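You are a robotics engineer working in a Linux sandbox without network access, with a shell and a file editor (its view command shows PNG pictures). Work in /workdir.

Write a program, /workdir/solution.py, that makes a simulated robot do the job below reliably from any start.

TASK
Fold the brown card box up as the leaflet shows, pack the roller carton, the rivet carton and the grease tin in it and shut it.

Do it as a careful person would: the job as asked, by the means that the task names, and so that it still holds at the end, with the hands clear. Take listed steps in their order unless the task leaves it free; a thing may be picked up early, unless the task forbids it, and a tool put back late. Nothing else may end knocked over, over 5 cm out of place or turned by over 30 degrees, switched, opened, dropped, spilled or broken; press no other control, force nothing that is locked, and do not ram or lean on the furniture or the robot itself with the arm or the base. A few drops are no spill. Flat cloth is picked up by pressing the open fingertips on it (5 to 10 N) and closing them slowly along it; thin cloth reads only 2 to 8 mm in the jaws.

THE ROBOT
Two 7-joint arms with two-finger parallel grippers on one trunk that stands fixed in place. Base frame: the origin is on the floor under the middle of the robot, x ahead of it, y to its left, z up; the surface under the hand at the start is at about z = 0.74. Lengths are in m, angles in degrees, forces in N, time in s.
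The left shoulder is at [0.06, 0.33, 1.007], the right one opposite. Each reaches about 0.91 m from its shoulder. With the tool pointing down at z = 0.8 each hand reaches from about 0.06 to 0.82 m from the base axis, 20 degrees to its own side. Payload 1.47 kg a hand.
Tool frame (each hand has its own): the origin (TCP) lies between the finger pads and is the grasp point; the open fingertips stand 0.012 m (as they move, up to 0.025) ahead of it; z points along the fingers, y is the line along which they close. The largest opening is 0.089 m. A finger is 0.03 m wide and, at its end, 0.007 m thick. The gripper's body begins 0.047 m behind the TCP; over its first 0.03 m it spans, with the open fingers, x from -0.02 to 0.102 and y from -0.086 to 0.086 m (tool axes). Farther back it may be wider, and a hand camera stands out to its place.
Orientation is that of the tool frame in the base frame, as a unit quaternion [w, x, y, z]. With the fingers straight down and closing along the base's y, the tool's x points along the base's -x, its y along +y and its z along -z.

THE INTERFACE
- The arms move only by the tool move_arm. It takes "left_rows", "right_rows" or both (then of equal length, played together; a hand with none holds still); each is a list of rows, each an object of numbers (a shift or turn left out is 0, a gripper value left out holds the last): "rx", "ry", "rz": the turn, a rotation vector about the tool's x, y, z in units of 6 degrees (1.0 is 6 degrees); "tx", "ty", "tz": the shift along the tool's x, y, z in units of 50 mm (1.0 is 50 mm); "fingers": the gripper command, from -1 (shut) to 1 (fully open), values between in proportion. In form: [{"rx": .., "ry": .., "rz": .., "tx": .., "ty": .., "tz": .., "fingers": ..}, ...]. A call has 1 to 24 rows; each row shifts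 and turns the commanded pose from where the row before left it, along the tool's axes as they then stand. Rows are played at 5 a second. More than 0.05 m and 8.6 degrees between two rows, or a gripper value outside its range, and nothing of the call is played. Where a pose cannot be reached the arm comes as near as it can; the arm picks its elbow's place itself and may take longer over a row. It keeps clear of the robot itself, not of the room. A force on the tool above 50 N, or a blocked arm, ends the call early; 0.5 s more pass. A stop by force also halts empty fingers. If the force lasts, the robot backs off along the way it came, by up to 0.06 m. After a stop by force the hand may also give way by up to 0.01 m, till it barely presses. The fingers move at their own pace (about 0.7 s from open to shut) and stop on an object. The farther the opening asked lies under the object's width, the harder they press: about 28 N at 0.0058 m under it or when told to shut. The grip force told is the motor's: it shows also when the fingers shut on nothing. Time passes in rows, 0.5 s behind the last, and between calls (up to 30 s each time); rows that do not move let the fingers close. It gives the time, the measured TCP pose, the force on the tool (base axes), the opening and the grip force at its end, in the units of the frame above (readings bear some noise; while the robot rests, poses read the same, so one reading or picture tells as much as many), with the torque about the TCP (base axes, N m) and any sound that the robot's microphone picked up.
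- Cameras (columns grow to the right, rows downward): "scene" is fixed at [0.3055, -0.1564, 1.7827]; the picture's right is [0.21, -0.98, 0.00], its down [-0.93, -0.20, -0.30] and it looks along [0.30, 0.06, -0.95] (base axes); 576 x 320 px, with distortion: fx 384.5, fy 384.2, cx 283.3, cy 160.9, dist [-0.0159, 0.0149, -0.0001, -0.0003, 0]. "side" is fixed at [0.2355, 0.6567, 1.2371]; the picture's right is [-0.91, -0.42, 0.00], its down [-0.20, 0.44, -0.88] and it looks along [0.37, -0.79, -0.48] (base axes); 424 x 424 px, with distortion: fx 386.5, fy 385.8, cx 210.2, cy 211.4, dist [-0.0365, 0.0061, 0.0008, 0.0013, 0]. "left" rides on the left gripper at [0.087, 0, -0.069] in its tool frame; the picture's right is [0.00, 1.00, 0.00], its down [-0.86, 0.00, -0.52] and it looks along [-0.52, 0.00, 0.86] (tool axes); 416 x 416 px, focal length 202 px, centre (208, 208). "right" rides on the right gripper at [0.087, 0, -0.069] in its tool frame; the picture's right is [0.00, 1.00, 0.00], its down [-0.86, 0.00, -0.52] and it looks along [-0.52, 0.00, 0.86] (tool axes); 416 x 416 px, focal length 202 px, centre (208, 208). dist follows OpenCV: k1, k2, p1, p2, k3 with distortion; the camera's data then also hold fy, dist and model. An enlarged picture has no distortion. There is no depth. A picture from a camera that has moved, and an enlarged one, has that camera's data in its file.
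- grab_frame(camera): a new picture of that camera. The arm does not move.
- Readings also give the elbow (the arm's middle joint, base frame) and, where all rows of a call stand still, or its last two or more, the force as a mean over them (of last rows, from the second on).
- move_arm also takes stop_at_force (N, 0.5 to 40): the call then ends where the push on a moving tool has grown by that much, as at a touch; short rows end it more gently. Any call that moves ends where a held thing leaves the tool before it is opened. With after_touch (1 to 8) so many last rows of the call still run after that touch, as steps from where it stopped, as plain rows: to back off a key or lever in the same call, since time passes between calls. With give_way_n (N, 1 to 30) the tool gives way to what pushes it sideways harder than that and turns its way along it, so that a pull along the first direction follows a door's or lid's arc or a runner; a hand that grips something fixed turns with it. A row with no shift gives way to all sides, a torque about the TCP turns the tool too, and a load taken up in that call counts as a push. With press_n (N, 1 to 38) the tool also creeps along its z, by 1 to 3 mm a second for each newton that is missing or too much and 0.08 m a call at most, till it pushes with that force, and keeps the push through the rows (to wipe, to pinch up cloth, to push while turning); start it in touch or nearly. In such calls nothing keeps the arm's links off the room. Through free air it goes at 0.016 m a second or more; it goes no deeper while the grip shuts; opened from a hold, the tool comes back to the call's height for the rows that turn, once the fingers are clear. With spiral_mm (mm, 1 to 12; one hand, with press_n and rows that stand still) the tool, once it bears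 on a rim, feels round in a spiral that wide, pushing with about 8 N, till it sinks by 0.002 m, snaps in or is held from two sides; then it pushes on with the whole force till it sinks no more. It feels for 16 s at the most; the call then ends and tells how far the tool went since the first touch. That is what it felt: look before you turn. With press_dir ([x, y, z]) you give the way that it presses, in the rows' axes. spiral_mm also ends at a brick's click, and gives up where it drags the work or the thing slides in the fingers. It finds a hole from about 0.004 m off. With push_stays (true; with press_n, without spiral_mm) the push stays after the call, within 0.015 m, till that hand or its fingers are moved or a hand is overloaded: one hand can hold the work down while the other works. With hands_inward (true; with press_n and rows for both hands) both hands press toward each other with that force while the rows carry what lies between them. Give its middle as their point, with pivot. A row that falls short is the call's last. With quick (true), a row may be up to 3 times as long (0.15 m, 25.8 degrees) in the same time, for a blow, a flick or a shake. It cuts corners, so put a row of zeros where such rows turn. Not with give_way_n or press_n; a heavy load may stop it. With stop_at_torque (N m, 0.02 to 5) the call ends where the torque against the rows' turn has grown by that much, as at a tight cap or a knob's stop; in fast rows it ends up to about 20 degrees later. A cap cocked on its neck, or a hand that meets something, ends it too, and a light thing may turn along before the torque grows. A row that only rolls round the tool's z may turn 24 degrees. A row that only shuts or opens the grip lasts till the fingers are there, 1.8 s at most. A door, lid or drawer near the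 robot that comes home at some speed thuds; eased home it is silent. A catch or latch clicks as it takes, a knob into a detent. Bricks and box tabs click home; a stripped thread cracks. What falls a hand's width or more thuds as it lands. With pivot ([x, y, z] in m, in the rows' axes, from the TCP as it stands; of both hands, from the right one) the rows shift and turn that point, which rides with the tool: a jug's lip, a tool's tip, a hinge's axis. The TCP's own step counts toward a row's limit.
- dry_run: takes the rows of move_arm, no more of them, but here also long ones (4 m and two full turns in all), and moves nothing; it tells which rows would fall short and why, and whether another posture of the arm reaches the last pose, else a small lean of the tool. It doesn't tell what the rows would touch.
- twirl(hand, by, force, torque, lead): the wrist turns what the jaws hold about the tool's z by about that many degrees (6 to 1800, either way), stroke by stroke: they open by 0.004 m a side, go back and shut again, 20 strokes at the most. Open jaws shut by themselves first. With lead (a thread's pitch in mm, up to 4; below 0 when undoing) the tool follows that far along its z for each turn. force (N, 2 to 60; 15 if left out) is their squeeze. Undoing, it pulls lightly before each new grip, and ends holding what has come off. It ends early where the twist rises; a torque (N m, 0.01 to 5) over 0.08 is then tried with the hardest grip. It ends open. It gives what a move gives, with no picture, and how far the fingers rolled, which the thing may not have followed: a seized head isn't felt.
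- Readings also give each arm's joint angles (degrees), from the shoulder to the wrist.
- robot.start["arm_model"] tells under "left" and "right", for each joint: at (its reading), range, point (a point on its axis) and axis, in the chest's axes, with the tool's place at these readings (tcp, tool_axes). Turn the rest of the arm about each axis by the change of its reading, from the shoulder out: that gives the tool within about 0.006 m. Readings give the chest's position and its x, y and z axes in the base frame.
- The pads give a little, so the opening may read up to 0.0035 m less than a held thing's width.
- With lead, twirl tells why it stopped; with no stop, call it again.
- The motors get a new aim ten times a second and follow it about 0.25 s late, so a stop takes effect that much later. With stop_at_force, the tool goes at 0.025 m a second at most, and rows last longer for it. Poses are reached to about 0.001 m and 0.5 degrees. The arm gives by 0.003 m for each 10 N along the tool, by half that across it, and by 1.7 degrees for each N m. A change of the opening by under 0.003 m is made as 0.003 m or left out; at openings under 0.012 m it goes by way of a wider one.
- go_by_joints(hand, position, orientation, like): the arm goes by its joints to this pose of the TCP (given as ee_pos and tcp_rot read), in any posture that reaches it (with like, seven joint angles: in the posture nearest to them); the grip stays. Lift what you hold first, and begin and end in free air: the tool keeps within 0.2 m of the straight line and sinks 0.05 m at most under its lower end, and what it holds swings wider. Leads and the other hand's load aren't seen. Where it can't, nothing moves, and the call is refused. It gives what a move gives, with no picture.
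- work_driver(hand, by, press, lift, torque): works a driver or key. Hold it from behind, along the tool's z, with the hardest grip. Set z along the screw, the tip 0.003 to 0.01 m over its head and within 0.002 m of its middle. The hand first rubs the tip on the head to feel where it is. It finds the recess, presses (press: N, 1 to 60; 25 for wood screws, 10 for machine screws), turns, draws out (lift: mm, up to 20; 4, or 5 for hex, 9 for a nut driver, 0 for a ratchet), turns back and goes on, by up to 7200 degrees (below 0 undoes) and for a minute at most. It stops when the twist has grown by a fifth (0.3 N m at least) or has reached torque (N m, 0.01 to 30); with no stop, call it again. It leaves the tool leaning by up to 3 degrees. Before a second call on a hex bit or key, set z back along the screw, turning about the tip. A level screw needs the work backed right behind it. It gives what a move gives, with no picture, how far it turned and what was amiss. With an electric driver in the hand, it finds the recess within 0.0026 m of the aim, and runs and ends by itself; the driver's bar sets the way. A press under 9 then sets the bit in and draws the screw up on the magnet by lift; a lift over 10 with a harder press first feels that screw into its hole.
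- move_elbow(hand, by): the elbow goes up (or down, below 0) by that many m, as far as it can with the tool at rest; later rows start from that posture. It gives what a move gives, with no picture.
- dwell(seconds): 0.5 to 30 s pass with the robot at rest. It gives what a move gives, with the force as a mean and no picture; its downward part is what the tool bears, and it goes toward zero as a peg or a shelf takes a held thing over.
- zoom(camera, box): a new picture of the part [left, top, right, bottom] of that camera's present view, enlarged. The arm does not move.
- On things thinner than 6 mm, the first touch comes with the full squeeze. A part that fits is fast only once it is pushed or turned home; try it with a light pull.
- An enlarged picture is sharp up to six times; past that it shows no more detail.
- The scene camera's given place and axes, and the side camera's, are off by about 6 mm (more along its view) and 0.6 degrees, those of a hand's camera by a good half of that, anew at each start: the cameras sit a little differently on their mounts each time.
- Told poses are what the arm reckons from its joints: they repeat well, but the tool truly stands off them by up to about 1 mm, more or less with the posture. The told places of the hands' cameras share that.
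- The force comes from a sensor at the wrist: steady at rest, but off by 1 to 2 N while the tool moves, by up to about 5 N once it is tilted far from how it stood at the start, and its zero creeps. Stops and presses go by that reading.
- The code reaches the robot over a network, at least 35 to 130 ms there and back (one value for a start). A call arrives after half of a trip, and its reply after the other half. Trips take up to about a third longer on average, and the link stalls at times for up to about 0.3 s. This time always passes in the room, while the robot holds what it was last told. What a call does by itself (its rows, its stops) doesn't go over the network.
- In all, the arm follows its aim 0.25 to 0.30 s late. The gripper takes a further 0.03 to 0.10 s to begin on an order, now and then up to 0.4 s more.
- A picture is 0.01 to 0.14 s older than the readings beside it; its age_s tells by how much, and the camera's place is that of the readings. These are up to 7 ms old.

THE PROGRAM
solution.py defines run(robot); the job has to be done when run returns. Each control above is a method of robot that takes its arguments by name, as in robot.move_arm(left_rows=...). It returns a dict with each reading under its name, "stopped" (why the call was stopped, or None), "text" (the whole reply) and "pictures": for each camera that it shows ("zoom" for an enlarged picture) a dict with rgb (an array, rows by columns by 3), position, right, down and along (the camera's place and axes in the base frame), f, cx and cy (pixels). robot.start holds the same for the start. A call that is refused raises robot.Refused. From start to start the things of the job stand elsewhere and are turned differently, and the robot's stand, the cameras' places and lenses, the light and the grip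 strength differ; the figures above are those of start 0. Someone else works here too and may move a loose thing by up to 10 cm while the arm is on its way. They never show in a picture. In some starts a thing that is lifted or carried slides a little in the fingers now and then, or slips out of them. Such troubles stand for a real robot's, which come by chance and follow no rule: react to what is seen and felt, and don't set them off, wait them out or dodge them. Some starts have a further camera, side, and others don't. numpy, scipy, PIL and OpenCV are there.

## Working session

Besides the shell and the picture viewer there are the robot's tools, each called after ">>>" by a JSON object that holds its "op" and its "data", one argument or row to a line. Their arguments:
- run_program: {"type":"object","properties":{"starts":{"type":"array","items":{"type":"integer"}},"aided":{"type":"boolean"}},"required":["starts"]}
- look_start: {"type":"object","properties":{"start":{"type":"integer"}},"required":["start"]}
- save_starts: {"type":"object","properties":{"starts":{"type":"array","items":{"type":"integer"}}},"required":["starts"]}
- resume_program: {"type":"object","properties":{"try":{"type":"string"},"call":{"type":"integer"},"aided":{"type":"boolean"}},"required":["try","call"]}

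Start 0 reads:
time_s: 0.0
left_ee_pos: [0.4371, 0.1523, 1.0246]
left_tcp_rot: [0.0, -0.001, 1.0, 0.0]
left_contact_force: [0.0, 0.0, 0.0]
left_ft_torque: [0.0, 0.0, 0.0]
left_grip_width: 0.0887
left_gripper_force: 0.1
left_joint angles: [39.9, -12.2, -13.4, 120.0, -2.9, 71.9, -152.2]
left_elbow: [0.059, 0.347, 1.3039]
right_ee_pos: [0.4284, -0.1738, 1.038]
right_tcp_rot: [0.001, -0.002, 1.0, 0.001]
right_contact_force: [0.0, 0.0, 0.0]
right_ft_torque: [0.0, 0.0, 0.0]
right_grip_width: 0.0887
right_gripper_force: 0.0
right_joint angles: [82.2, -25.6, -49.1, 120.4, -19.6, 77.6, -139.8]
right_elbow: [0.0861, -0.43, 1.2861]
chest position: [-0.0002, -0.0, 1.0069]
chest axes: [[1.0, 0.0004, 0.0], [-0.0004, 1.0, 0.0], [0.0, 0.0, 1.0]]
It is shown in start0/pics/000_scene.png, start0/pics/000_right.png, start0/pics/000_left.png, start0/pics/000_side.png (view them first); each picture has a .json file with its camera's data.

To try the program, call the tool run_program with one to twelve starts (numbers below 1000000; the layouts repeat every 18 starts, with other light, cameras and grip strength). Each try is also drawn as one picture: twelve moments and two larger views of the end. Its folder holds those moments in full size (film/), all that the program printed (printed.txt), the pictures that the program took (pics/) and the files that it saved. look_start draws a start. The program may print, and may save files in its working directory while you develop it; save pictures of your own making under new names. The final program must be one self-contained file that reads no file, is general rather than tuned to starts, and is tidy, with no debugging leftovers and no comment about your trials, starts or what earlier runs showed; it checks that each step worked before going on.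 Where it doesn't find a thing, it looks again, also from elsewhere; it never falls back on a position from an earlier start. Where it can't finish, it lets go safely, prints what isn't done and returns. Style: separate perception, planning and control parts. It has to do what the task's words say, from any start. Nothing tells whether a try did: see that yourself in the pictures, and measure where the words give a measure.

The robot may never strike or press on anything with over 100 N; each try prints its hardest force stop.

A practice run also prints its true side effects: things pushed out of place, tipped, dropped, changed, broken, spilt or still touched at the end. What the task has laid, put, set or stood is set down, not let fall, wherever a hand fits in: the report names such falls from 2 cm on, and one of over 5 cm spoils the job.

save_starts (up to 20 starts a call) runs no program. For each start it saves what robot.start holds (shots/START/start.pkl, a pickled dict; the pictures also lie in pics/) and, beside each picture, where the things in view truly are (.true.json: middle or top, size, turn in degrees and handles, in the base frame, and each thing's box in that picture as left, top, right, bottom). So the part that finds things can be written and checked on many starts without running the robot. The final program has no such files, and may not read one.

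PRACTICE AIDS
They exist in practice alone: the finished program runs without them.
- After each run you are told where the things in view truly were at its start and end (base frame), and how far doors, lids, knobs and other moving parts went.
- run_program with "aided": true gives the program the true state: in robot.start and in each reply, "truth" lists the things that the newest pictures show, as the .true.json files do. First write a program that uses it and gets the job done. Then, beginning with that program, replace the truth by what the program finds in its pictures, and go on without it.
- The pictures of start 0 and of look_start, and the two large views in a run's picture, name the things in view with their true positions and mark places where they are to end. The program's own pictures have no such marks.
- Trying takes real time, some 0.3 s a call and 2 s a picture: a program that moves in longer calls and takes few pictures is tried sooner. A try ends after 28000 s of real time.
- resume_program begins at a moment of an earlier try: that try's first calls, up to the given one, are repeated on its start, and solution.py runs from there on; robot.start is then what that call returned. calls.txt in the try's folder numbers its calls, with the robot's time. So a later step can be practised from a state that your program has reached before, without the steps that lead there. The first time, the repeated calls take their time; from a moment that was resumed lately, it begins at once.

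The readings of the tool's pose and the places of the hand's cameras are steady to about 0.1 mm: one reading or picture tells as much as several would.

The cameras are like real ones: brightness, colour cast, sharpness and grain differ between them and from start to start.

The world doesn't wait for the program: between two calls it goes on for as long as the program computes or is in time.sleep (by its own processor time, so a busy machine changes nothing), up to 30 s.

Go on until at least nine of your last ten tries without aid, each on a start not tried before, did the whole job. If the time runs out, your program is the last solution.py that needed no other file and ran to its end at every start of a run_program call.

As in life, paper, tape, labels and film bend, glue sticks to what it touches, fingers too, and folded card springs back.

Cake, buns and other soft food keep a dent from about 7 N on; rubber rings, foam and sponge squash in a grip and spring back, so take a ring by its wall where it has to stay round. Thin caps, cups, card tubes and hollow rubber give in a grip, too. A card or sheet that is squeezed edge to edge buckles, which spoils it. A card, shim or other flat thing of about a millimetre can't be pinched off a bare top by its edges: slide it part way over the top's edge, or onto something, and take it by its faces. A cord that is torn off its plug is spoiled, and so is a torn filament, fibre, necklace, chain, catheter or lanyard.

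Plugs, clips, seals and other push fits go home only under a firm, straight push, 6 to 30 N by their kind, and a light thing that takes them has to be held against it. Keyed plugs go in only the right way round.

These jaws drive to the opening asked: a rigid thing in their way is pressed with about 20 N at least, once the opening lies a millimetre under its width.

```bash
cd /workdir; ls -laR . | head -50; cat start0/pics/*.json; nproc; free -g; python3 -V; pip list 2>/dev/null
```

```text
.:
total 16
drwxr-xr-x  4 agent agent 4096 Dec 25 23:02 .
drwxr-xr-x 22 root  root  4096 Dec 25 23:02 ..
drwxr-xr-x  2 agent agent 4096 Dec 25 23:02 pics
drwxr-xr-x  3 agent agent 4096 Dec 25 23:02 start0

./pics:
total 8
drwxr-xr-x 2 agent agent 4096 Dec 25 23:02 .
drwxr-xr-x 4 agent agent 4096 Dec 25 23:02 ..

./start0:
total 12
drwxr-xr-x 3 agent agent 4096 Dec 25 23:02 .
drwxr-xr-x 4 agent agent 4096 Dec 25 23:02 ..
drwxr-xr-x 2 agent agent 4096 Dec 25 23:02 pics

./start0/pics:
total 1032
drwxr-xr-x 2 agent agent   4096 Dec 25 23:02 .
drwxr-xr-x 3 agent agent   4096 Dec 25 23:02 ..
-rw-r--r-- 1 agent agent    193 Jan  1  1970 000_left.json
-rw-r--r-- 1 agent agent 238230 Jan  1  1970 000_left.png
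-rw-r--r-- 1 agent agent    193 Jan  1  1970 000_right.json
-rw-r--r-- 1 agent agent 240617 Jan  1  1970 000_right.png
-rw-r--r-- 1 agent agent    278 Jan  1  1970 000_scene.json
-rw-r--r-- 1 agent agent 285183 Jan  1  1970 000_scene.png
-rw-r--r-- 1 agent agent    276 Jan  1  1970 000_side.json
-rw-r--r-- 1 agent agent 259255 Jan  1  1970 000_side.png
{"position": [0.3498, 0.1527, 1.0941], "right": [0.0002, 1.0, 0.0], "down": [0.8562, -0.0002, 0.5165], "along": [0.5165, -0.0001, -0.8562], "f": 201.7, "cx": 208.0, "cy": 208.0, "age_s": 0.027}{"position": [0.3422, -0.1739, 1.107], "right": [-0.0005, 1.0, 0.0015], "down": [0.856, -0.0003, 0.5169], "along": [0.517, 0.0015, -0.856], "f": 201.7, "cx": 208.0, "cy": 208.0, "age_s": 0.028}{"position": [0.3055, -0.1564, 1.7827], "right": [0.2078, -0.9782, 0.0], "down": [-0.9318, -0.198, -0.3043], "along": [0.2976, 0.0632, -0.9526], "f": 384.5, "cx": 283.3, "cy": 160.9, "fy": 384.2, "dist": [-0.0159, 0.0149, -0.0001, -0.0003, 0], "model": "radial", "age_s": 0.036}{"position": [0.2355, 0.6567, 1.2371], "right": [-0.908, -0.4191, 0.0], "down": [-0.2026, 0.4389, -0.8754], "along": [0.3668, -0.7948, -0.4834], "f": 386.5, "cx": 210.2, "cy": 211.4, "fy": 385.8, "dist": [-0.0365, 0.0061, 0.0008, 0.0013, 0], "model": "radial", "age_s": 0.049}2
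               total        used        free      shared  buff/cache   available
Mem:               3           0           3           0           0           3
Swap:              0           0           0
Python 3.13.15
```

View /workdir/start0/pics/000_scene.png

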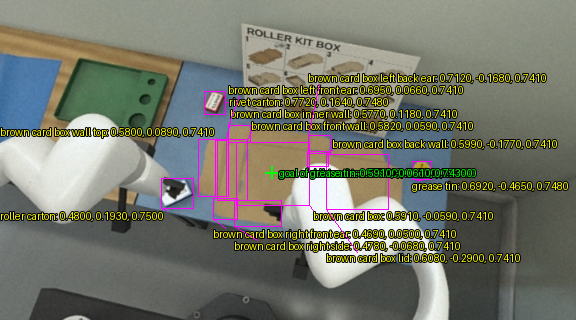

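View /workdir/start0/pics/000_side.png

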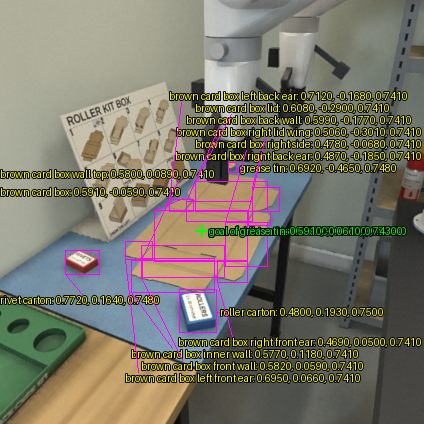

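View /workdir/start0/pics/000_left.png

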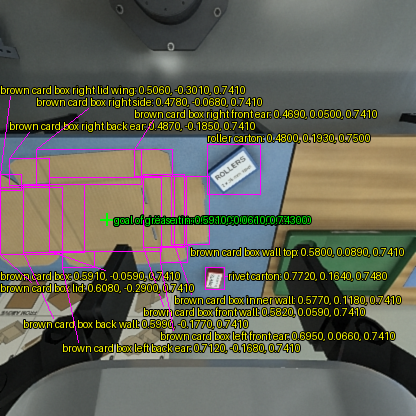

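View /workdir/start0/pics/000_right.png

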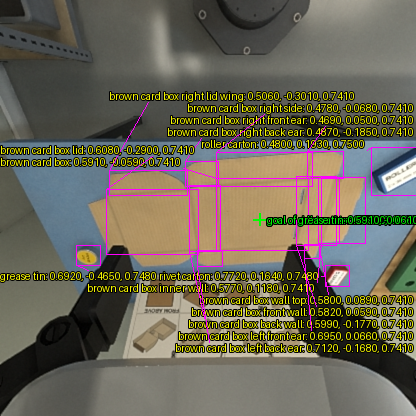

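>>> {"op": "save_starts", "data": {
  "starts": [0,1,2,3,4,5,6,7,8,9,10,11,12,13,14,15,16,17]
}}

```text
shots/0: start.pkl, pics/000_scene.true.json, pics/000_right.true.json, pics/000_left.true.json, pics/000_side.true.json
shots/1: start.pkl, pics/000_scene.true.json, pics/000_right.true.json, pics/000_left.true.json, pics/000_side.true.json
shots/2: start.pkl, pics/000_scene.true.json, pics/000_right.true.json, pics/000_left.true.json, pics/000_side.true.json
shots/3: start.pkl, pics/000_scene.true.json, pics/000_right.true.json, pics/000_left.true.json, pics/000_side.true.json
shots/4: start.pkl, pics/000_scene.true.json, pics/000_right.true.json, pics/000_left.true.json, pics/000_side.true.json
shots/5: start.pkl, pics/000_scene.true.json, pics/000_right.true.json, pics/000_left.true.json, pics/000_side.true.json
shots/6: start.pkl, pics/000_scene.true.json, pics/000_right.true.json, pics/000_left.true.json, pics/000_side.true.json
shots/7: start.pkl, pics/000_scene.true.json, pics/000_right.true.json, pics/000_left.true.json, pics/000_side.true.json
shots/8: start.pkl, pics/000_scene.true.json, pics/000_right.true.json, pics/000_left.true.json, pics/000_side.true.json
shots/9: start.pkl, pics/000_scene.true.json, pics/000_right.true.json, pics/000_left.true.json, pics/000_side.true.json
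shots/10: start.pkl, pics/000_scene.true.json, pics/000_right.true.json, pics/000_left.true.json, pics/000_side.true.json
shots/11: start.pkl, pics/000_scene.true.json, pics/000_right.true.json, pics/000_left.true.json, pics/000_side.true.json
shots/12: start.pkl, pics/000_scene.true.json, pics/000_right.true.json, pics/000_left.true.json, pics/000_side.true.json
shots/13: start.pkl, pics/000_scene.true.json, pics/000_right.true.json, pics/000_left.true.json, pics/000_side.true.json
shots/14: start.pkl, pics/000_scene.true.json, pics/000_right.true.json, pics/000_left.true.json, pics/000_side.true.json
shots/15: start.pkl, pics/000_scene.true.json, pics/000_right.true.json, pics/000_left.true.json, pics/000_side.true.json
shots/16: start.pkl, pics/000_scene.true.json, pics/000_right.true.json, pics/000_left.true.json, pics/000_side.true.json
shots/17: start.pkl, pics/000_scene.true.json, pics/000_right.true.json, pics/000_left.true.json, pics/000_side.true.json
```

```bash
cd /workdir; ls shots/0 shots/0/pics; python3 -c "
import json,pickle
for c in ['scene','right','left','side']:
    d=json.load(open(f'shots/0/pics/000_{c}.true.json'))
    print(c); 
    for t in (d if isinstance(d,list) else [d]): print(t)
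s=pickle.load(open('shots/0/start.pkl','rb'))
for k,v in s.items():
    if k=='pictures':
        for c,p in v.items(): print(c,{a:(b.shape if a=='rgb' else b) for a,b in p.items()})
    else: print(k,v)
"
```

```text
shots/0:
pics
start.pkl

shots/0/pics:
000_left.json
000_left.png
000_left.true.json
000_right.json
000_right.png
000_right.true.json
000_scene.json
000_scene.png
000_scene.true.json
000_side.json
000_side.png
000_side.true.json
scene
{'time_s': 0.0, 'things': [{'name': 'brown card box', 'centre': [0.591, -0.059, 0.741], 'size': [0.173, 0.183, 0.003], 'yaw': -176.0, 'tilt': 0, 'foot_top_z': [0.74, 0.743], 'box': [236, 142, 309, 205]}, {'name': 'roller carton', 'centre': [0.48, 0.193, 0.75], 'size': [0.08, 0.05, 0.02], 'yaw': 129.0, 'tilt': 0, 'foot_top_z': [0.74, 0.76], 'box': [161, 178, 193, 208]}, {'name': 'brown card box inside', 'top': [0.591, -0.061, 0.743], 'size': [0.146, 0.146], 'yaw': -176.0}, {'name': 'rivet carton', 'centre': [0.772, 0.164, 0.748], 'size': [0.06, 0.04, 0.017], 'yaw': 171.0, 'tilt': 0, 'foot_top_z': [0.74, 0.757], 'box': [204, 91, 225, 114]}, {'name': 'grease tin', 'centre': [0.692, -0.465, 0.748], 'size': [0.05, 0.05, 0.017], 'yaw': -8.0, 'tilt': 0, 'foot_top_z': [0.74, 0.757], 'box': [412, 161, 431, 179]}, {'name': 'brown card box right back ear', 'centre': [0.487, -0.185, 0.741], 'handles': [[0.493, -0.207, 0.741]], 'moves': 'turns', 'axis': [-1.0, -0.07, 0.0], 'pivot': [0.484, -0.156, 0.741], 'now': 0.0, 'shut_open': [90.0, 0.0]}, {'name': 'brown card box right front ear', 'centre': [0.469, 0.05, 0.741], 'handles': [[0.472, 0.073, 0.741]], 'moves': 'turns', 'axis': [1.0, 0.07, 0.0], 'pivot': [0.471, 0.02, 0.741], 'now': -0.0, 'shut_open': [90.0, 0.0], 'box': [213, 198, 237, 219]}, {'name': 'brown card box inner wall', 'centre':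 [0.577, 0.118, 0.741], 'handles': [[0.576, 0.136, 0.741]], 'moves': 'turns', 'axis': [1.0, 0.07, 0.0], 'pivot': [0.579, 0.092, 0.741], 'now': -0.0, 'shut_open': [90.0, 0.0], 'box': [198, 139, 226, 196]}, {'name': 'brown card box right side', 'centre': [0.478, -0.068, 0.741], 'moves': 'turns', 'axis': [-0.07, 1.0, 0.0], 'pivot': [0.504, -0.066, 0.741], 'now': 0.0, 'shut_open': [90.0, 0.0], 'box': [234, 200, 281, 226]}, {'name': 'brown card box wall top', 'centre': [0.58, 0.089, 0.741], 'moves': 'turns', 'axis': [1.0, 0.07, 0.0], 'pivot': [0.58, 0.085, 0.741], 'now': -0.0, 'shut_open': [90.0, 0.0], 'box': [215, 140, 228, 196]}, {'name': 'brown card box front wall', 'centre': [0.582, 0.059, 0.741], 'moves': 'turns', 'axis': [1.0, 0.07, 0.0], 'pivot': [0.584, 0.032, 0.741], 'now': -0.0, 'shut_open': [90.0, 0.0], 'box': [217, 139, 247, 200]}, {'name': 'brown card box right lid wing', 'centre': [0.506, -0.301, 0.741], 'handles': [[0.49, -0.314, 0.741]], 'moves': 'turns', 'axis': [-0.07, 1.0, 0.0], 'pivot': [0.526, -0.296, 0.741], 'now': 0.0, 'shut_open': [90.0, 0.0]}, {'name': 'brown card box back wall', 'centre': [0.599, -0.177, 0.741], 'moves': 'turns', 'axis': [-1.0, -0.07, 0.0], 'pivot': [0.597, -0.151, 0.741], 'now': -0.0, 'shut_open': [90.0, 0.0], 'box': [307, 151, 328, 166]}, {'name': 'brown card box lid', 'centre': [0.608, -0.29, 0.741], 'moves': 'turns', 'axis': [-1.0, -0.07, 0.0], 'pivot': [0.601, -0.203, 0.741], 'now': 0.0, 'shut_open': [90.0, 0.0], 'box': [326, 154, 388, 209]}, {'name': 'brown card box left front ear', 'centre': [0.695, 0.066, 0.741], 'handles': [[0.682, 0.088, 0.741]], 'moves': 'turns', 'axis': [1.0, 0.07, 0.0], 'pivot': [0.697, 0.037, 0.741], 'now': -0.0, 'shut_open': [90.0, 0.0], 'box': [228, 125, 250, 142]}, {'name': 'brown card box left back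 ear', 'centre': [0.712, -0.168, 0.741], 'handles': [[0.703, -0.191, 0.741]], 'moves': 'turns', 'axis': [-1.0, -0.07, 0.0], 'pivot': [0.711, -0.139, 0.741], 'now': 0.0, 'shut_open': [90.0, 0.0], 'box': [308, 135, 330, 153]}]}
right
{'time_s': 0.0, 'things': [{'name': 'brown card box', 'centre': [0.591, -0.059, 0.741], 'size': [0.173, 0.183, 0.003], 'yaw': -176.0, 'tilt': 0, 'foot_top_z': [0.74, 0.743], 'box': [216, 178, 308, 250]}, {'name': 'roller carton', 'centre': [0.48, 0.193, 0.75], 'size': [0.08, 0.05, 0.02], 'yaw': 129.0, 'tilt': 0, 'foot_top_z': [0.74, 0.76], 'box': [371, 147, 416, 195]}, {'name': 'brown card box inside', 'top': [0.591, -0.061, 0.743], 'size': [0.146, 0.146], 'yaw': -176.0}, {'name': 'rivet carton', 'centre': [0.772, 0.164, 0.748], 'size': [0.06, 0.04, 0.017], 'yaw': 171.0, 'tilt': 0, 'foot_top_z': [0.74, 0.757], 'box': [325, 265, 349, 286]}, {'name': 'grease tin', 'centre': [0.692, -0.465, 0.748], 'size': [0.05, 0.05, 0.017], 'yaw': -8.0, 'tilt': 0, 'foot_top_z': [0.74, 0.757], 'box': [76, 245, 100, 265]}, {'name': 'brown card box right back ear', 'centre': [0.487, -0.185, 0.741], 'handles': [[0.493, -0.207, 0.741]], 'moves': 'turns', 'axis': [-1.0, -0.07, 0.0], 'pivot': [0.484, -0.156, 0.741], 'now': 0.0, 'shut_open': [90.0, 0.0], 'box': [185, 161, 218, 186]}, {'name': 'brown card box right front ear', 'centre': [0.469, 0.05, 0.741], 'handles': [[0.472, 0.073, 0.741]], 'moves': 'turns', 'axis': [1.0, 0.07, 0.0], 'pivot': [0.471, 0.02, 0.741], 'now': -0.0, 'shut_open': [90.0, 0.0], 'box': [307, 151, 343, 178]}, {'name': 'brown card box inner wall', 'centre': [0.577, 0.118, 0.741], 'handles': [[0.576, 0.136, 0.741]], 'moves': 'turns', 'axis': [1.0, 0.07, 0.0], 'pivot': [0.579, 0.092, 0.741], 'now': -0.0, 'shut_open': [90.0, 0.0], 'box': [321, 177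, 365, 243]}, {'name': 'brown card box right side', 'centre': [0.478, -0.068, 0.741], 'moves': 'turns', 'axis': [-0.07, 1.0, 0.0], 'pivot': [0.504, -0.066, 0.741], 'now': 0.0, 'shut_open': [90.0, 0.0], 'box': [216, 152, 312, 186]}, {'name': 'brown card box wall top', 'centre': [0.58, 0.089, 0.741], 'moves': 'turns', 'axis': [1.0, 0.07, 0.0], 'pivot': [0.58, 0.085, 0.741], 'now': -0.0, 'shut_open': [90.0, 0.0], 'box': [318, 178, 339, 243]}, {'name': 'brown card box front wall', 'centre': [0.582, 0.059, 0.741], 'moves': 'turns', 'axis': [1.0, 0.07, 0.0], 'pivot': [0.584, 0.032, 0.741], 'now': -0.0, 'shut_open': [90.0, 0.0], 'box': [296, 176, 336, 245]}, {'name': 'brown card box right lid wing', 'centre': [0.506, -0.301, 0.741], 'handles': [[0.49, -0.314, 0.741]], 'moves': 'turns', 'axis': [-0.07, 1.0, 0.0], 'pivot': [0.526, -0.296, 0.741], 'now': 0.0, 'shut_open': [90.0, 0.0], 'box': [109, 170, 187, 195]}, {'name': 'brown card box back wall', 'centre': [0.599, -0.177, 0.741], 'moves': 'turns', 'axis': [-1.0, -0.07, 0.0], 'pivot': [0.597, -0.151, 0.741], 'now': -0.0, 'shut_open': [90.0, 0.0], 'box': [189, 185, 220, 251]}, {'name': 'brown card box lid', 'centre': [0.608, -0.29, 0.741], 'moves': 'turns', 'axis': [-1.0, -0.07, 0.0], 'pivot': [0.601, -0.203, 0.741], 'now': 0.0, 'shut_open': [90.0, 0.0], 'box': [106, 189, 198, 254]}, {'name': 'brown card box left front ear', 'centre': [0.695, 0.066, 0.741], 'handles': [[0.682, 0.088, 0.741]], 'moves': 'turns', 'axis': [1.0, 0.07, 0.0], 'pivot': [0.697, 0.037, 0.741], 'now': -0.0, 'shut_open': [90.0, 0.0], 'box': [304, 244, 319, 258]}, {'name': 'brown card box left back ear', 'centre': [0.712, -0.168, 0.741], 'handles': [[0.703, -0.191, 0.741]], 'moves': 'turns', 'axis': [-1.0, -0.07, 0.0], 'pivot': [0.711, -0.139, 0.741], 'now':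 0.0, 'shut_open': [90.0, 0.0], 'box': [197, 250, 222, 266]}]}
left
{'time_s': 0.0, 'things': [{'name': 'brown card box', 'centre': [0.591, -0.059, 0.741], 'size': [0.173, 0.183, 0.003], 'yaw': -176.0, 'tilt': 0, 'foot_top_z': [0.74, 0.743], 'box': [49, 177, 161, 251]}, {'name': 'roller carton', 'centre': [0.48, 0.193, 0.75], 'size': [0.08, 0.05, 0.02], 'yaw': 129.0, 'tilt': 0, 'foot_top_z': [0.74, 0.76], 'box': [207, 144, 260, 194]}, {'name': 'brown card box inside', 'top': [0.591, -0.061, 0.743], 'size': [0.146, 0.146], 'yaw': -176.0}, {'name': 'rivet carton', 'centre': [0.772, 0.164, 0.748], 'size': [0.06, 0.04, 0.017], 'yaw': 171.0, 'tilt': 0, 'foot_top_z': [0.74, 0.757], 'box': [205, 267, 224, 289]}, {'name': 'grease tin', 'centre': [0.692, -0.465, 0.748], 'size': [0.05, 0.05, 0.017], 'yaw': -8.0, 'tilt': 0, 'foot_top_z': [0.74, 0.757]}, {'name': 'brown card box right back ear', 'centre': [0.487, -0.185, 0.741], 'handles': [[0.493, -0.207, 0.741]], 'moves': 'turns', 'axis': [-1.0, -0.07, 0.0], 'pivot': [0.484, -0.156, 0.741], 'now': 0.0, 'shut_open': [90.0, 0.0], 'box': [9, 158, 49, 185]}, {'name': 'brown card box right front ear', 'centre': [0.469, 0.05, 0.741], 'handles': [[0.472, 0.073, 0.741]], 'moves': 'turns', 'axis': [1.0, 0.07, 0.0], 'pivot': [0.471, 0.02, 0.741], 'now': -0.0, 'shut_open': [90.0, 0.0], 'box': [134, 149, 172, 176]}, {'name': 'brown card box inner wall', 'centre': [0.577, 0.118, 0.741], 'handles': [[0.576, 0.136, 0.741]], 'moves': 'turns', 'axis': [1.0, 0.07, 0.0], 'pivot': [0.579, 0.092, 0.741], 'now': -0.0, 'shut_open': [90.0, 0.0], 'box': [174, 176, 209, 244]}, {'name': 'brown card box right side', 'centre': [0.478, -0.068, 0.741], 'moves': 'turns', 'axis': [-0.07, 1.0, 0.0], 'pivot': [0.504, -0.066, 0.741], 'now': 0.0, 'shut_open': [90.0,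 0.0], 'box': [36, 149, 141, 184]}, {'name': 'brown card box wall top', 'centre': [0.58, 0.089, 0.741], 'moves': 'turns', 'axis': [1.0, 0.07, 0.0], 'pivot': [0.58, 0.085, 0.741], 'now': -0.0, 'shut_open': [90.0, 0.0], 'box': [171, 176, 186, 244]}, {'name': 'brown card box front wall', 'centre': [0.582, 0.059, 0.741], 'moves': 'turns', 'axis': [1.0, 0.07, 0.0], 'pivot': [0.584, 0.032, 0.741], 'now': -0.0, 'shut_open': [90.0, 0.0], 'box': [143, 174, 184, 247]}, {'name': 'brown card box right lid wing', 'centre': [0.506, -0.301, 0.741], 'handles': [[0.49, -0.314, 0.741]], 'moves': 'turns', 'axis': [-0.07, 1.0, 0.0], 'pivot': [0.526, -0.296, 0.741], 'now': 0.0, 'shut_open': [90.0, 0.0], 'box': [0, 174, 21, 190]}, {'name': 'brown card box back wall', 'centre': [0.599, -0.177, 0.741], 'moves': 'turns', 'axis': [-1.0, -0.07, 0.0], 'pivot': [0.597, -0.151, 0.741], 'now': -0.0, 'shut_open': [90.0, 0.0], 'box': [23, 184, 84, 252]}, {'name': 'brown card box lid', 'centre': [0.608, -0.29, 0.741], 'moves': 'turns', 'axis': [-1.0, -0.07, 0.0], 'pivot': [0.601, -0.203, 0.741], 'now': 0.0, 'shut_open': [90.0, 0.0], 'box': [0, 187, 62, 254]}, {'name': 'brown card box left front ear', 'centre': [0.695, 0.066, 0.741], 'handles': [[0.682, 0.088, 0.741]], 'moves': 'turns', 'axis': [1.0, 0.07, 0.0], 'pivot': [0.697, 0.037, 0.741], 'now': -0.0, 'shut_open': [90.0, 0.0], 'box': [160, 246, 187, 262]}, {'name': 'brown card box left back ear', 'centre': [0.712, -0.168, 0.741], 'handles': [[0.703, -0.191, 0.741]], 'moves': 'turns', 'axis': [-1.0, -0.07, 0.0], 'pivot': [0.711, -0.139, 0.741], 'now': 0.0, 'shut_open': [90.0, 0.0], 'box': [62, 251, 94, 267]}]}
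side
{'time_s': 0.0, 'things': [{'name': 'brown card box', 'centre': [0.591, -0.059, 0.741], 'size': [0.173, 0.183, 0.003], 'yaw': -176.0, 'tilt': 0, 'foot_top_z': [0.74, 0.743], 'box': [154, 210, 247, 261]}, {'name': 'roller carton', 'centre': [0.48, 0.193, 0.75], 'size': [0.08, 0.05, 0.02], 'yaw': 129.0, 'tilt': 0, 'foot_top_z': [0.74, 0.76], 'box': [179, 289, 216, 332]}, {'name': 'brown card box inside', 'top': [0.591, -0.061, 0.743], 'size': [0.146, 0.146], 'yaw': -176.0}, {'name': 'rivet carton', 'centre': [0.772, 0.164, 0.748], 'size': [0.06, 0.04, 0.017], 'yaw': 171.0, 'tilt': 0, 'foot_top_z': [0.74, 0.757], 'box': [65, 250, 99, 274]}, {'name': 'grease tin', 'centre': [0.692, -0.465, 0.748], 'size': [0.05, 0.05, 0.017], 'yaw': -8.0, 'tilt': 0, 'foot_top_z': [0.74, 0.757], 'box': [228, 162, 236, 172]}, {'name': 'brown card box right back ear', 'centre': [0.487, -0.185, 0.741], 'handles': [[0.493, -0.207, 0.741]], 'moves': 'turns', 'axis': [-1.0, -0.07, 0.0], 'pivot': [0.484, -0.156, 0.741], 'now': 0.0, 'shut_open': [90.0, 0.0], 'box': [248, 211, 270, 225]}, {'name': 'brown card box right front ear', 'centre': [0.469, 0.05, 0.741], 'handles': [[0.472, 0.073, 0.741]], 'moves': 'turns', 'axis': [1.0, 0.07, 0.0], 'pivot': [0.471, 0.02, 0.741], 'now': -0.0, 'shut_open': [90.0, 0.0], 'box': [217, 260, 247, 282]}, {'name': 'brown card box inner wall', 'centre': [0.577, 0.118, 0.741], 'handles': [[0.576, 0.136, 0.741]], 'moves': 'turns', 'axis': [1.0, 0.07, 0.0], 'pivot': [0.579, 0.092, 0.741], 'now': -0.0, 'shut_open': [90.0, 0.0], 'box': [131, 260, 214, 292]}, {'name': 'brown card box right side', 'centre': [0.478, -0.068, 0.741], 'moves': 'turns', 'axis': [-0.07, 1.0, 0.0], 'pivot': [0.504, -0.066, 0.741], 'now': 0.0, 'shut_open': [90.0, 0.0], 'box': [225, 222, 267, 266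]}, {'name': 'brown card box wall top', 'centre': [0.58, 0.089, 0.741], 'moves': 'turns', 'axis': [1.0, 0.07, 0.0], 'pivot': [0.58, 0.085, 0.741], 'now': -0.0, 'shut_open': [90.0, 0.0], 'box': [142, 258, 214, 277]}, {'name': 'brown card box front wall', 'centre': [0.582, 0.059, 0.741], 'moves': 'turns', 'axis': [1.0, 0.07, 0.0], 'pivot': [0.584, 0.032, 0.741], 'now': -0.0, 'shut_open': [90.0, 0.0], 'box': [141, 245, 224, 277]}, {'name': 'brown card box right lid wing', 'centre': [0.506, -0.301, 0.741], 'handles': [[0.49, -0.314, 0.741]], 'moves': 'turns', 'axis': [-0.07, 1.0, 0.0], 'pivot': [0.526, -0.296, 0.741], 'now': 0.0, 'shut_open': [90.0, 0.0], 'box': [252, 187, 279, 211]}, {'name': 'brown card box back wall', 'centre': [0.599, -0.177, 0.741], 'moves': 'turns', 'axis': [-1.0, -0.07, 0.0], 'pivot': [0.597, -0.151, 0.741], 'now': -0.0, 'shut_open': [90.0, 0.0], 'box': [186, 201, 252, 221]}, {'name': 'brown card box lid', 'centre': [0.608, -0.29, 0.741], 'moves': 'turns', 'axis': [-1.0, -0.07, 0.0], 'pivot': [0.601, -0.203, 0.741], 'now': 0.0, 'shut_open': [90.0, 0.0], 'box': [195, 181, 267, 211]}, {'name': 'brown card box left front ear', 'centre': [0.695, 0.066, 0.741], 'handles': [[0.682, 0.088, 0.741]], 'moves': 'turns', 'axis': [1.0, 0.07, 0.0], 'pivot': [0.697, 0.037, 0.741], 'now': -0.0, 'shut_open': [90.0, 0.0], 'box': [125, 241, 152, 259]}, {'name': 'brown card box left back ear', 'centre': [0.712, -0.168, 0.741], 'handles': [[0.703, -0.191, 0.741]], 'moves': 'turns', 'axis': [-1.0, -0.07, 0.0], 'pivot': [0.711, -0.139, 0.741], 'now': 0.0, 'shut_open': [90.0, 0.0], 'box': [169, 199, 193, 211]}]}
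stopped None
text time_s: 0.0
left_ee_pos: [0.4371, 0.1523, 1.0246]
left_tcp_rot: [0.0, -0.001, 1.0, 0.0]
left_contact_force: [0.0, 0.0, 0.0]
left_ft_torque: [0.0, 0.0, 0.0]
left_grip_width: 0.0887
left_gripper_force: 0.1
left_joint angles: [39.9, -12.2, -13.4, 120.0, -2.9, 71.9, -152.2]
left_elbow: [0.059, 0.347, 1.3039]
right_ee_pos: [0.4284, -0.1738, 1.038]
right_tcp_rot: [0.001, -0.002, 1.0, 0.001]
right_contact_force: [0.0, 0.0, 0.0]
right_ft_torque: [0.0, 0.0, 0.0]
right_grip_width: 0.0887
right_gripper_force: 0.0
right_joint angles: [82.2, -25.6, -49.1, 120.4, -19.6, 77.6, -139.8]
right_elbow: [0.0861, -0.43, 1.2861]
chest position: [-0.0002, -0.0, 1.0069]
chest axes: [[1.0, 0.0004, 0.0], [-0.0004, 1.0, 0.0], [0.0, 0.0, 1.0]]
time_s 0.0
left_ee_pos [0.4371, 0.1523, 1.0246]
left_tcp_rot [0.0, -0.001, 1.0, 0.0]
left_contact_force [0.0, 0.0, 0.0]
left_ft_torque [0.0, 0.0, 0.0]
left_grip_width 0.0887
left_gripper_force 0.1
left_joint angles [39.9, -12.2, -13.4, 120.0, -2.9, 71.9, -152.2]
left_elbow [0.059, 0.347, 1.3039]
right_ee_pos [0.4284, -0.1738, 1.038]
right_tcp_rot [0.001, -0.002, 1.0, 0.001]
right_contact_force [0.0, 0.0, 0.0]
right_ft_torque [0.0, 0.0, 0.0]
right_grip_width 0.0887
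right_gripper_force 0.0
right_joint angles [82.2, -25.6, -49.1, 120.4, -19.6, 77.6, -139.8]
right_elbow [0.0861, -0.43, 1.2861]
chest position [-0.0002, -0.0, 1.0069]
chest axes [[1.0, 0.0004, 0.0], [-0.0004, 1.0, 0.0], [0.0, 0.0, 1.0]]
scene {'position': array([ 0.3055, -0.1564,  1.7827]), 'right': array([ 0.2078, -0.9782,  0.    ]), 'down': array([-0.9318, -0.198 , -0.3043]), 'along': array([ 0.2976,  0.0632, -0.9526]), 'f': 384.5, 'cx': 283.3, 'cy': 160.9, 'fy': 384.2, 'dist': array([-0.0159,  0.0149, -0.0001, -0.0003,  0.    ]), 'model': 'radial', 'age_s': 0.036, 'rgb': (320, 576, 3)}
right {'position': array([ 0.3422, -0.1739,  1.107 ]), 'right': array([-5.0e-04,  1.0e+00,  1.5e-03]), 'down': array([ 8.560e-01, -3.000e-04,  5.169e-01]), 'along': array([ 0.517 ,  0.0015, -0.856 ]), 'f': 201.7, 'cx': 208.0, 'cy': 208.0, 'age_s': 0.028, 'rgb': (416, 416, 3)}
left {'position': array([0.3498, 0.1527, 1.0941]), 'right': array([2.e-04, 1.e+00, 0.e+00]), 'down': array([ 8.562e-01, -2.000e-04,  5.165e-01]), 'along': array([ 5.165e-01, -1.000e-04, -8.562e-01]), 'f': 201.7, 'cx': 208.0, 'cy': 208.0, 'age_s': 0.027, 'rgb': (416, 416, 3)}
side {'position': array([0.2355, 0.6567, 1.2371]), 'right': array([-0.908 , -0.4191,  0.    ]), 'down': array([-0.2026,  0.4389, -0.8754]), 'along': array([ 0.3668, -0.7948, -0.4834]), 'f': 386.5, 'cx': 210.2, 'cy': 211.4, 'fy': 385.8, 'dist': array([-0.0365,  0.0061,  0.0008,  0.0013,  0.    ]), 'model': 'radial', 'age_s': 0.049, 'rgb': (424, 424, 3)}
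arm_model {'left': {'at': [39.9, -12.18, -13.37, 119.97, -2.92, 71.87, -152.17], 'range': [[-175.0, 175.0], [-116.0, 118.0], [-175.0, 175.0], [-3.0, 181.0], [-175.0, 175.0], [-95.0, 178.0], [-175.0, 175.0]], 'point': [[0.06, 0.33, 0.0], [0.06, 0.33, 0.0], [0.0126, 0.3696, 0.2864], [0.0587, 0.3469, 0.2972], [0.37, 0.1878, 0.2644], [0.37, 0.1878, 0.2644], [0.4373, 0.1524, 0.1674]], 'axis': [[0.0, 0.0, -1.0], [0.6414, 0.7672, 0.0], [0.1618, -0.1353, -0.9775], [0.4506, 0.8914, -0.0488], [-0.8414, 0.4423, 0.3106], [0.4652, 0.8852, -0.0003], [-0.0003, 0.0005, 1.0]], 'slides': [False, False, False, False, False, False, False], 'tcp': [0.4373, 0.1523, 0.0176], 'tool_axes': [[-1.0, -0.0018, -0.0003], [-0.0018, 1.0, -0.0005], [0.0003, -0.0005, -1.0]]}, 'right': {'at': [82.16, -25.64, -49.13, 120.45, -19.56, 77.62, -139.83], 'range': [[-175.0, 175.0], [-116.0, 118.0], [-175.0, 175.0], [-3.0, 181.0], [-175.0, 175.0], [-95.0, 178.0], [-175.0, 175.0]], 'point': [[0.06, -0.33, 0.0], [0.06, -0.33, 0.0], [0.0427, -0.4556, 0.2641], [0.0863, -0.4304, 0.279], [0.3701, -0.2236, 0.2775], [0.3701, -0.2236, 0.2775], [0.4282, -0.1743, 0.1806]], 'axis': [[0.0, 0.0, 1.0], [-0.9907, 0.1364, 0.0], [-0.059, -0.4287, 0.9015], [-0.5552, 0.7646, 0.3273], [0.7451, 0.6321, -0.2127], [-0.6469, 0.7626, 0.0001], [0.0012, 0.0012, -1.0]], 'slides': [False, False, False, False, False, False, False], 'tcp': [0.4284, -0.1742, 0.0308], 'tool_axes': [[-1.0, -0.0024, -0.0012], [-0.0024, 1.0, 0.0012], [0.0012, 0.0012, -1.0]]}}
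```

```bash
cd /workdir; mkdir -p v; cat > show.py <<'E'
import sys,json,pickle,numpy as np,cv2
def things(n):
    out={}
    for c in ['scene','right','left','side']:
        try: d=json.load(open(f'shots/{n}/pics/000_{c}.true.json'))
        except Exception: continue
        for t in d['things']: out[t['name']]=t
    return out
if __name__=='__main__':
    for n in range(18):
        T=things(n)
        s=pickle.load(open(f'shots/{n}/start.pkl','rb'))
        print(n,list(s['pictures']),s['left_ee_pos'],s['right_ee_pos'],s['chest position'])
        for k,t in T.items():
            if 'size' in t: print('   ',k,t.get('centre',t.get('top')),t['size'],t['yaw'])
E
python3 show.py
python3 -c "
import pickle,cv2,numpy as np
ims=[]
for n in range(18):
    s=pickle.load(open(f'shots/{n}/start.pkl','rb'))
    im=s['pictures']['scene']['rgb'][:,:,::-1].copy()
    cv2.putText(im,str(n),(5,25),0,1,(0,0,255),2)
    ims.append(im)
print({i.shape for i in ims})
cv2.imwrite('v/a.png',np.vstack([np.hstack(ims[i:i+3]) for i in range(0,9,3)]))
cv2.imwrite('v/b.png',np.vstack([np.hstack(ims[i:i+3]) for i in range(9,18,3)]))
"
```

```text
0 ['scene', 'right', 'left', 'side'] [0.4371, 0.1523, 1.0246] [0.4284, -0.1738, 1.038] [-0.0002, -0.0, 1.0069]
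    brown card box [0.591, -0.059, 0.741] [0.173, 0.183, 0.003] -176.0
    roller carton [0.48, 0.193, 0.75] [0.08, 0.05, 0.02] 129.0
    brown card box inside [0.591, -0.061, 0.743] [0.146, 0.146] -176.0
    rivet carton [0.772, 0.164, 0.748] [0.06, 0.04, 0.017] 171.0
    grease tin [0.692, -0.465, 0.748] [0.05, 0.05, 0.017] -8.0
1 ['scene', 'right', 'left', 'side'] [0.4173, 0.1993, 1.0735] [0.4352, -0.1579, 1.0416] [0.0002, 0.0001, 1.0069]
    brown card box [0.563, -0.026, 0.741] [0.173, 0.183, 0.003] 170.0
    roller carton [0.571, 0.241, 0.75] [0.08, 0.05, 0.02] -168.0
    brown card box inside [0.563, -0.028, 0.743] [0.146, 0.146] 170.0
    rivet carton [0.468, 0.246, 0.748] [0.06, 0.04, 0.017] -22.0
    grease tin [0.745, -0.481, 0.748] [0.05, 0.05, 0.017] 49.0
2 ['scene', 'right', 'left', 'side'] [0.4062, 0.221, 1.0581] [0.5726, -0.2381, 0.9876] [0.0001, -0.0, 1.0071]
    brown card box [0.586, -0.012, 0.741] [0.173, 0.183, 0.003] 162.0
    roller carton [0.554, 0.317, 0.75] [0.08, 0.05, 0.02] -94.0
    brown card box inside [0.586, -0.014, 0.743] [0.146, 0.146] 162.0
    rivet carton [0.711, 0.253, 0.748] [0.06, 0.04, 0.017] -131.0
    grease tin [0.554, -0.423, 0.748] [0.05, 0.05, 0.017] 154.0
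    leaflet [0.825, -0.031, 0.887] [0.42, 0.126, 0.293] -93.0
3 ['scene', 'right', 'left', 'side'] [0.3889, 0.2513, 1.0698] [0.381, -0.0917, 1.0714] [0.0, -0.0, 1.0071]
    brown card box [0.653, 0.03, 0.741] [0.173, 0.183, 0.003] 164.0
    roller carton [0.587, 0.374, 0.75] [0.08, 0.05, 0.02] -108.0
    brown card box inside [0.653, 0.028, 0.743] [0.146, 0.146] 164.0
    rivet carton [0.758, 0.27, 0.748] [0.06, 0.04, 0.017] 171.0
    grease tin [0.597, -0.39, 0.748] [0.05, 0.05, 0.017] 170.0
4 ['scene', 'right', 'left', 'side'] [0.4872, 0.2195, 0.9831] [0.4445, -0.1274, 1.0064] [-0.0001, 0.0001, 1.007]
    brown card box [0.616, 0.007, 0.741] [0.173, 0.183, 0.003] 167.0
    roller carton [0.711, 0.331, 0.75] [0.08, 0.05, 0.02] -158.0
    brown card box inside [0.615, 0.006, 0.743] [0.146, 0.146] 167.0
    rivet carton [0.557, 0.283, 0.748] [0.06, 0.04, 0.017] 154.0
    grease tin [0.635, -0.375, 0.748] [0.05, 0.05, 0.017] 122.0
5 ['scene', 'right', 'left', 'side'] [0.4372, 0.3063, 0.9892] [0.4573, -0.0708, 1.0062] [0.0001, 0.0, 1.0069]
    brown card box [0.597, 0.117, 0.741] [0.173, 0.183, 0.003] -174.0
    roller carton [0.753, 0.33, 0.75] [0.08, 0.05, 0.02] -77.0
    brown card box inside [0.598, 0.116, 0.743] [0.146, 0.146] -174.0
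    rivet carton [0.657, 0.366, 0.748] [0.06, 0.04, 0.017] -15.0
    grease tin [0.74, -0.352, 0.748] [0.05, 0.05, 0.017] -153.0
6 ['scene', 'right', 'left', 'side'] [0.3709, 0.2778, 1.0818] [0.4585, -0.0608, 1.0247] [-0.0001, 0.0, 1.007]
    brown card box [0.522, 0.143, 0.741] [0.173, 0.183, 0.003] 160.0
    roller carton [0.456, 0.441, 0.75] [0.08, 0.05, 0.02] -111.0
    brown card box inside [0.522, 0.141, 0.743] [0.146, 0.146] 160.0
    rivet carton [0.564, 0.413, 0.748] [0.06, 0.04, 0.017] -178.0
    grease tin [0.668, -0.23, 0.748] [0.05, 0.05, 0.017] -26.0
    leaflet [0.784, 0.025, 0.887] [0.42, 0.126, 0.293] -90.0
7 ['scene', 'right', 'left', 'side'] [0.5404, 0.1849, 0.9765] [0.4657, -0.2267, 0.9803] [-0.0001, -0.0001, 1.007]
    brown card box [0.548, -0.013, 0.741] [0.173, 0.183, 0.003] 169.0
    roller carton [0.545, 0.273, 0.75] [0.08, 0.05, 0.02] 78.0
    brown card box inside [0.548, -0.015, 0.743] [0.146, 0.146] 169.0
    rivet carton [0.694, 0.266, 0.748] [0.06, 0.04, 0.017] -127.0
    grease tin [0.457, -0.44, 0.748] [0.05, 0.05, 0.017] 136.0
8 ['scene', 'right', 'left', 'side'] [0.4655, 0.2617, 0.9929] [0.4321, -0.1663, 1.0584] [-0.0, 0.0001, 1.007]
    brown card box [0.499, 0.029, 0.741] [0.173, 0.183, 0.003] 164.0
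    roller carton [0.412, 0.326, 0.75] [0.08, 0.05, 0.02] -139.0
    brown card box inside [0.499, 0.027, 0.743] [0.146, 0.146] 164.0
    rivet carton [0.61, 0.319, 0.748] [0.06, 0.04, 0.017] 41.0
    grease tin [0.568, -0.367, 0.748] [0.05, 0.05, 0.017] -119.0
9 ['scene', 'right', 'left', 'side'] [0.4347, 0.1589, 1.0247] [0.3933, -0.2435, 1.0474] [-0.0001, 0.0, 1.0069]
    brown card box [0.555, -0.036, 0.741] [0.173, 0.183, 0.003] -173.0
    roller carton [0.453, 0.207, 0.75] [0.08, 0.05, 0.02] 165.0
    brown card box inside [0.555, -0.038, 0.743] [0.146, 0.146] -173.0
    rivet carton [0.666, 0.211, 0.748] [0.06, 0.04, 0.017] 99.0
    grease tin [0.504, -0.498, 0.748] [0.05, 0.05, 0.017] 68.0
10 ['scene', 'right', 'left', 'side'] [0.4247, 0.185, 1.0314] [0.4353, -0.156, 1.0312] [-0.0001, -0.0001, 1.0069]
    brown card box [0.452, -0.034, 0.741] [0.173, 0.183, 0.003] 164.0
    roller carton [0.384, 0.213, 0.75] [0.08, 0.05, 0.02] -84.0
    brown card box inside [0.452, -0.036, 0.743] [0.146, 0.146] 164.0
    rivet carton [0.545, 0.234, 0.748] [0.06, 0.04, 0.017] 106.0
    grease tin [0.493, -0.431, 0.748] [0.05, 0.05, 0.017] -161.0
11 ['scene', 'right', 'left', 'side'] [0.4563, 0.0777, 1.0414] [0.5398, -0.2999, 1.0219] [0.0, -0.0001, 1.0072]
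    brown card box [0.639, -0.128, 0.741] [0.173, 0.183, 0.003] -177.0
    roller carton [0.747, 0.167, 0.75] [0.08, 0.05, 0.02] -139.0
    brown card box inside [0.639, -0.129, 0.743] [0.146, 0.146] -177.0
    rivet carton [0.563, 0.147, 0.748] [0.06, 0.04, 0.017] -126.0
    grease tin [0.581, -0.559, 0.748] [0.05, 0.05, 0.017] 15.0
12 ['scene', 'right', 'left', 'side'] [0.4502, 0.1069, 1.0252] [0.4997, -0.2623, 0.9863] [-0.0001, -0.0002, 1.0069]
    brown card box [0.614, -0.085, 0.741] [0.173, 0.183, 0.003] 179.0
    roller carton [0.6, 0.165, 0.75] [0.08, 0.05, 0.02] -119.0
    brown card box inside [0.614, -0.087, 0.743] [0.146, 0.146] 179.0
    rivet carton [0.769, 0.136, 0.748] [0.06, 0.04, 0.017] 139.0
    grease tin [0.505, -0.524, 0.748] [0.05, 0.05, 0.017] -43.0
13 ['scene', 'right', 'left', 'side'] [0.3838, 0.0781, 1.0791] [0.4463, -0.3882, 1.0626] [0.0002, -0.0001, 1.0071]
    brown card box [0.482, -0.109, 0.741] [0.173, 0.183, 0.003] 175.0
    roller carton [0.381, 0.119, 0.75] [0.08, 0.05, 0.02] -74.0
    brown card box inside [0.481, -0.11, 0.743] [0.146, 0.146] 175.0
    rivet carton [0.635, 0.121, 0.748] [0.06, 0.04, 0.017] 140.0
    grease tin [0.401, -0.562, 0.748] [0.05, 0.05, 0.017] 168.0
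14 ['scene', 'right', 'left', 'side'] [0.4169, 0.2004, 1.0737] [0.418, -0.1986, 1.0369] [-0.0, -0.0002, 1.0071]
    brown card box [0.466, -0.02, 0.741] [0.173, 0.183, 0.003] 179.0
    roller carton [0.488, 0.237, 0.75] [0.08, 0.05, 0.02] 129.0
    brown card box inside [0.466, -0.021, 0.743] [0.146, 0.146] 179.0
    rivet carton [0.604, 0.211, 0.748] [0.06, 0.04, 0.017] 4.0
    grease tin [0.569, -0.472, 0.748] [0.05, 0.05, 0.017] -10.0
15 ['scene', 'right', 'left', 'side'] [0.305, 0.6468, 0.9893] [0.4534, -0.0939, 1.0479] [-0.0001, -0.0, 1.0069]
    brown card box [0.542, 0.094, 0.741] [0.173, 0.183, 0.003] 171.0
    roller carton [0.755, 0.258, 0.75] [0.08, 0.05, 0.02] 66.0
    brown card box inside [0.542, 0.092, 0.743] [0.146, 0.146] 171.0
    rivet carton [0.467, 0.348, 0.748] [0.06, 0.04, 0.017] 129.0
    grease tin [0.502, -0.332, 0.748] [0.05, 0.05, 0.017] -179.0
    leaflet [0.784, -0.025, 0.887] [0.42, 0.126, 0.293] -90.0
16 ['scene', 'right', 'left', 'side'] [0.4538, 0.3529, 0.9737] [0.3837, -0.0777, 1.0601] [0.0, -0.0, 1.007]
    brown card box [0.544, 0.086, 0.741] [0.173, 0.183, 0.003] -178.0
    roller carton [0.494, 0.382, 0.75] [0.08, 0.05, 0.02] -102.0
    brown card box inside [0.544, 0.084, 0.743] [0.146, 0.146] -178.0
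    rivet carton [0.756, 0.304, 0.748] [0.06, 0.04, 0.017] -128.0
    grease tin [0.552, -0.372, 0.748] [0.05, 0.05, 0.017] 0.0
    green tray [0.723, 0.567, 0.752] [0.29, 0.206, 0.024] -90.0
17 ['scene', 'right', 'left', 'side'] [0.4266, 0.3379, 1.041] [0.385, -0.0722, 1.0709] [0.0001, 0.0, 1.0073]
    brown card box [0.564, 0.074, 0.741] [0.173, 0.183, 0.003] 173.0
    roller carton [0.493, 0.349, 0.75] [0.08, 0.05, 0.02] 32.0
    brown card box inside [0.564, 0.072, 0.743] [0.146, 0.146] 173.0
    rivet carton [0.677, 0.382, 0.748] [0.06, 0.04, 0.017] 156.0
    grease tin [0.605, -0.34, 0.748] [0.05, 0.05, 0.017] -31.0
{(320, 576, 3)}
```

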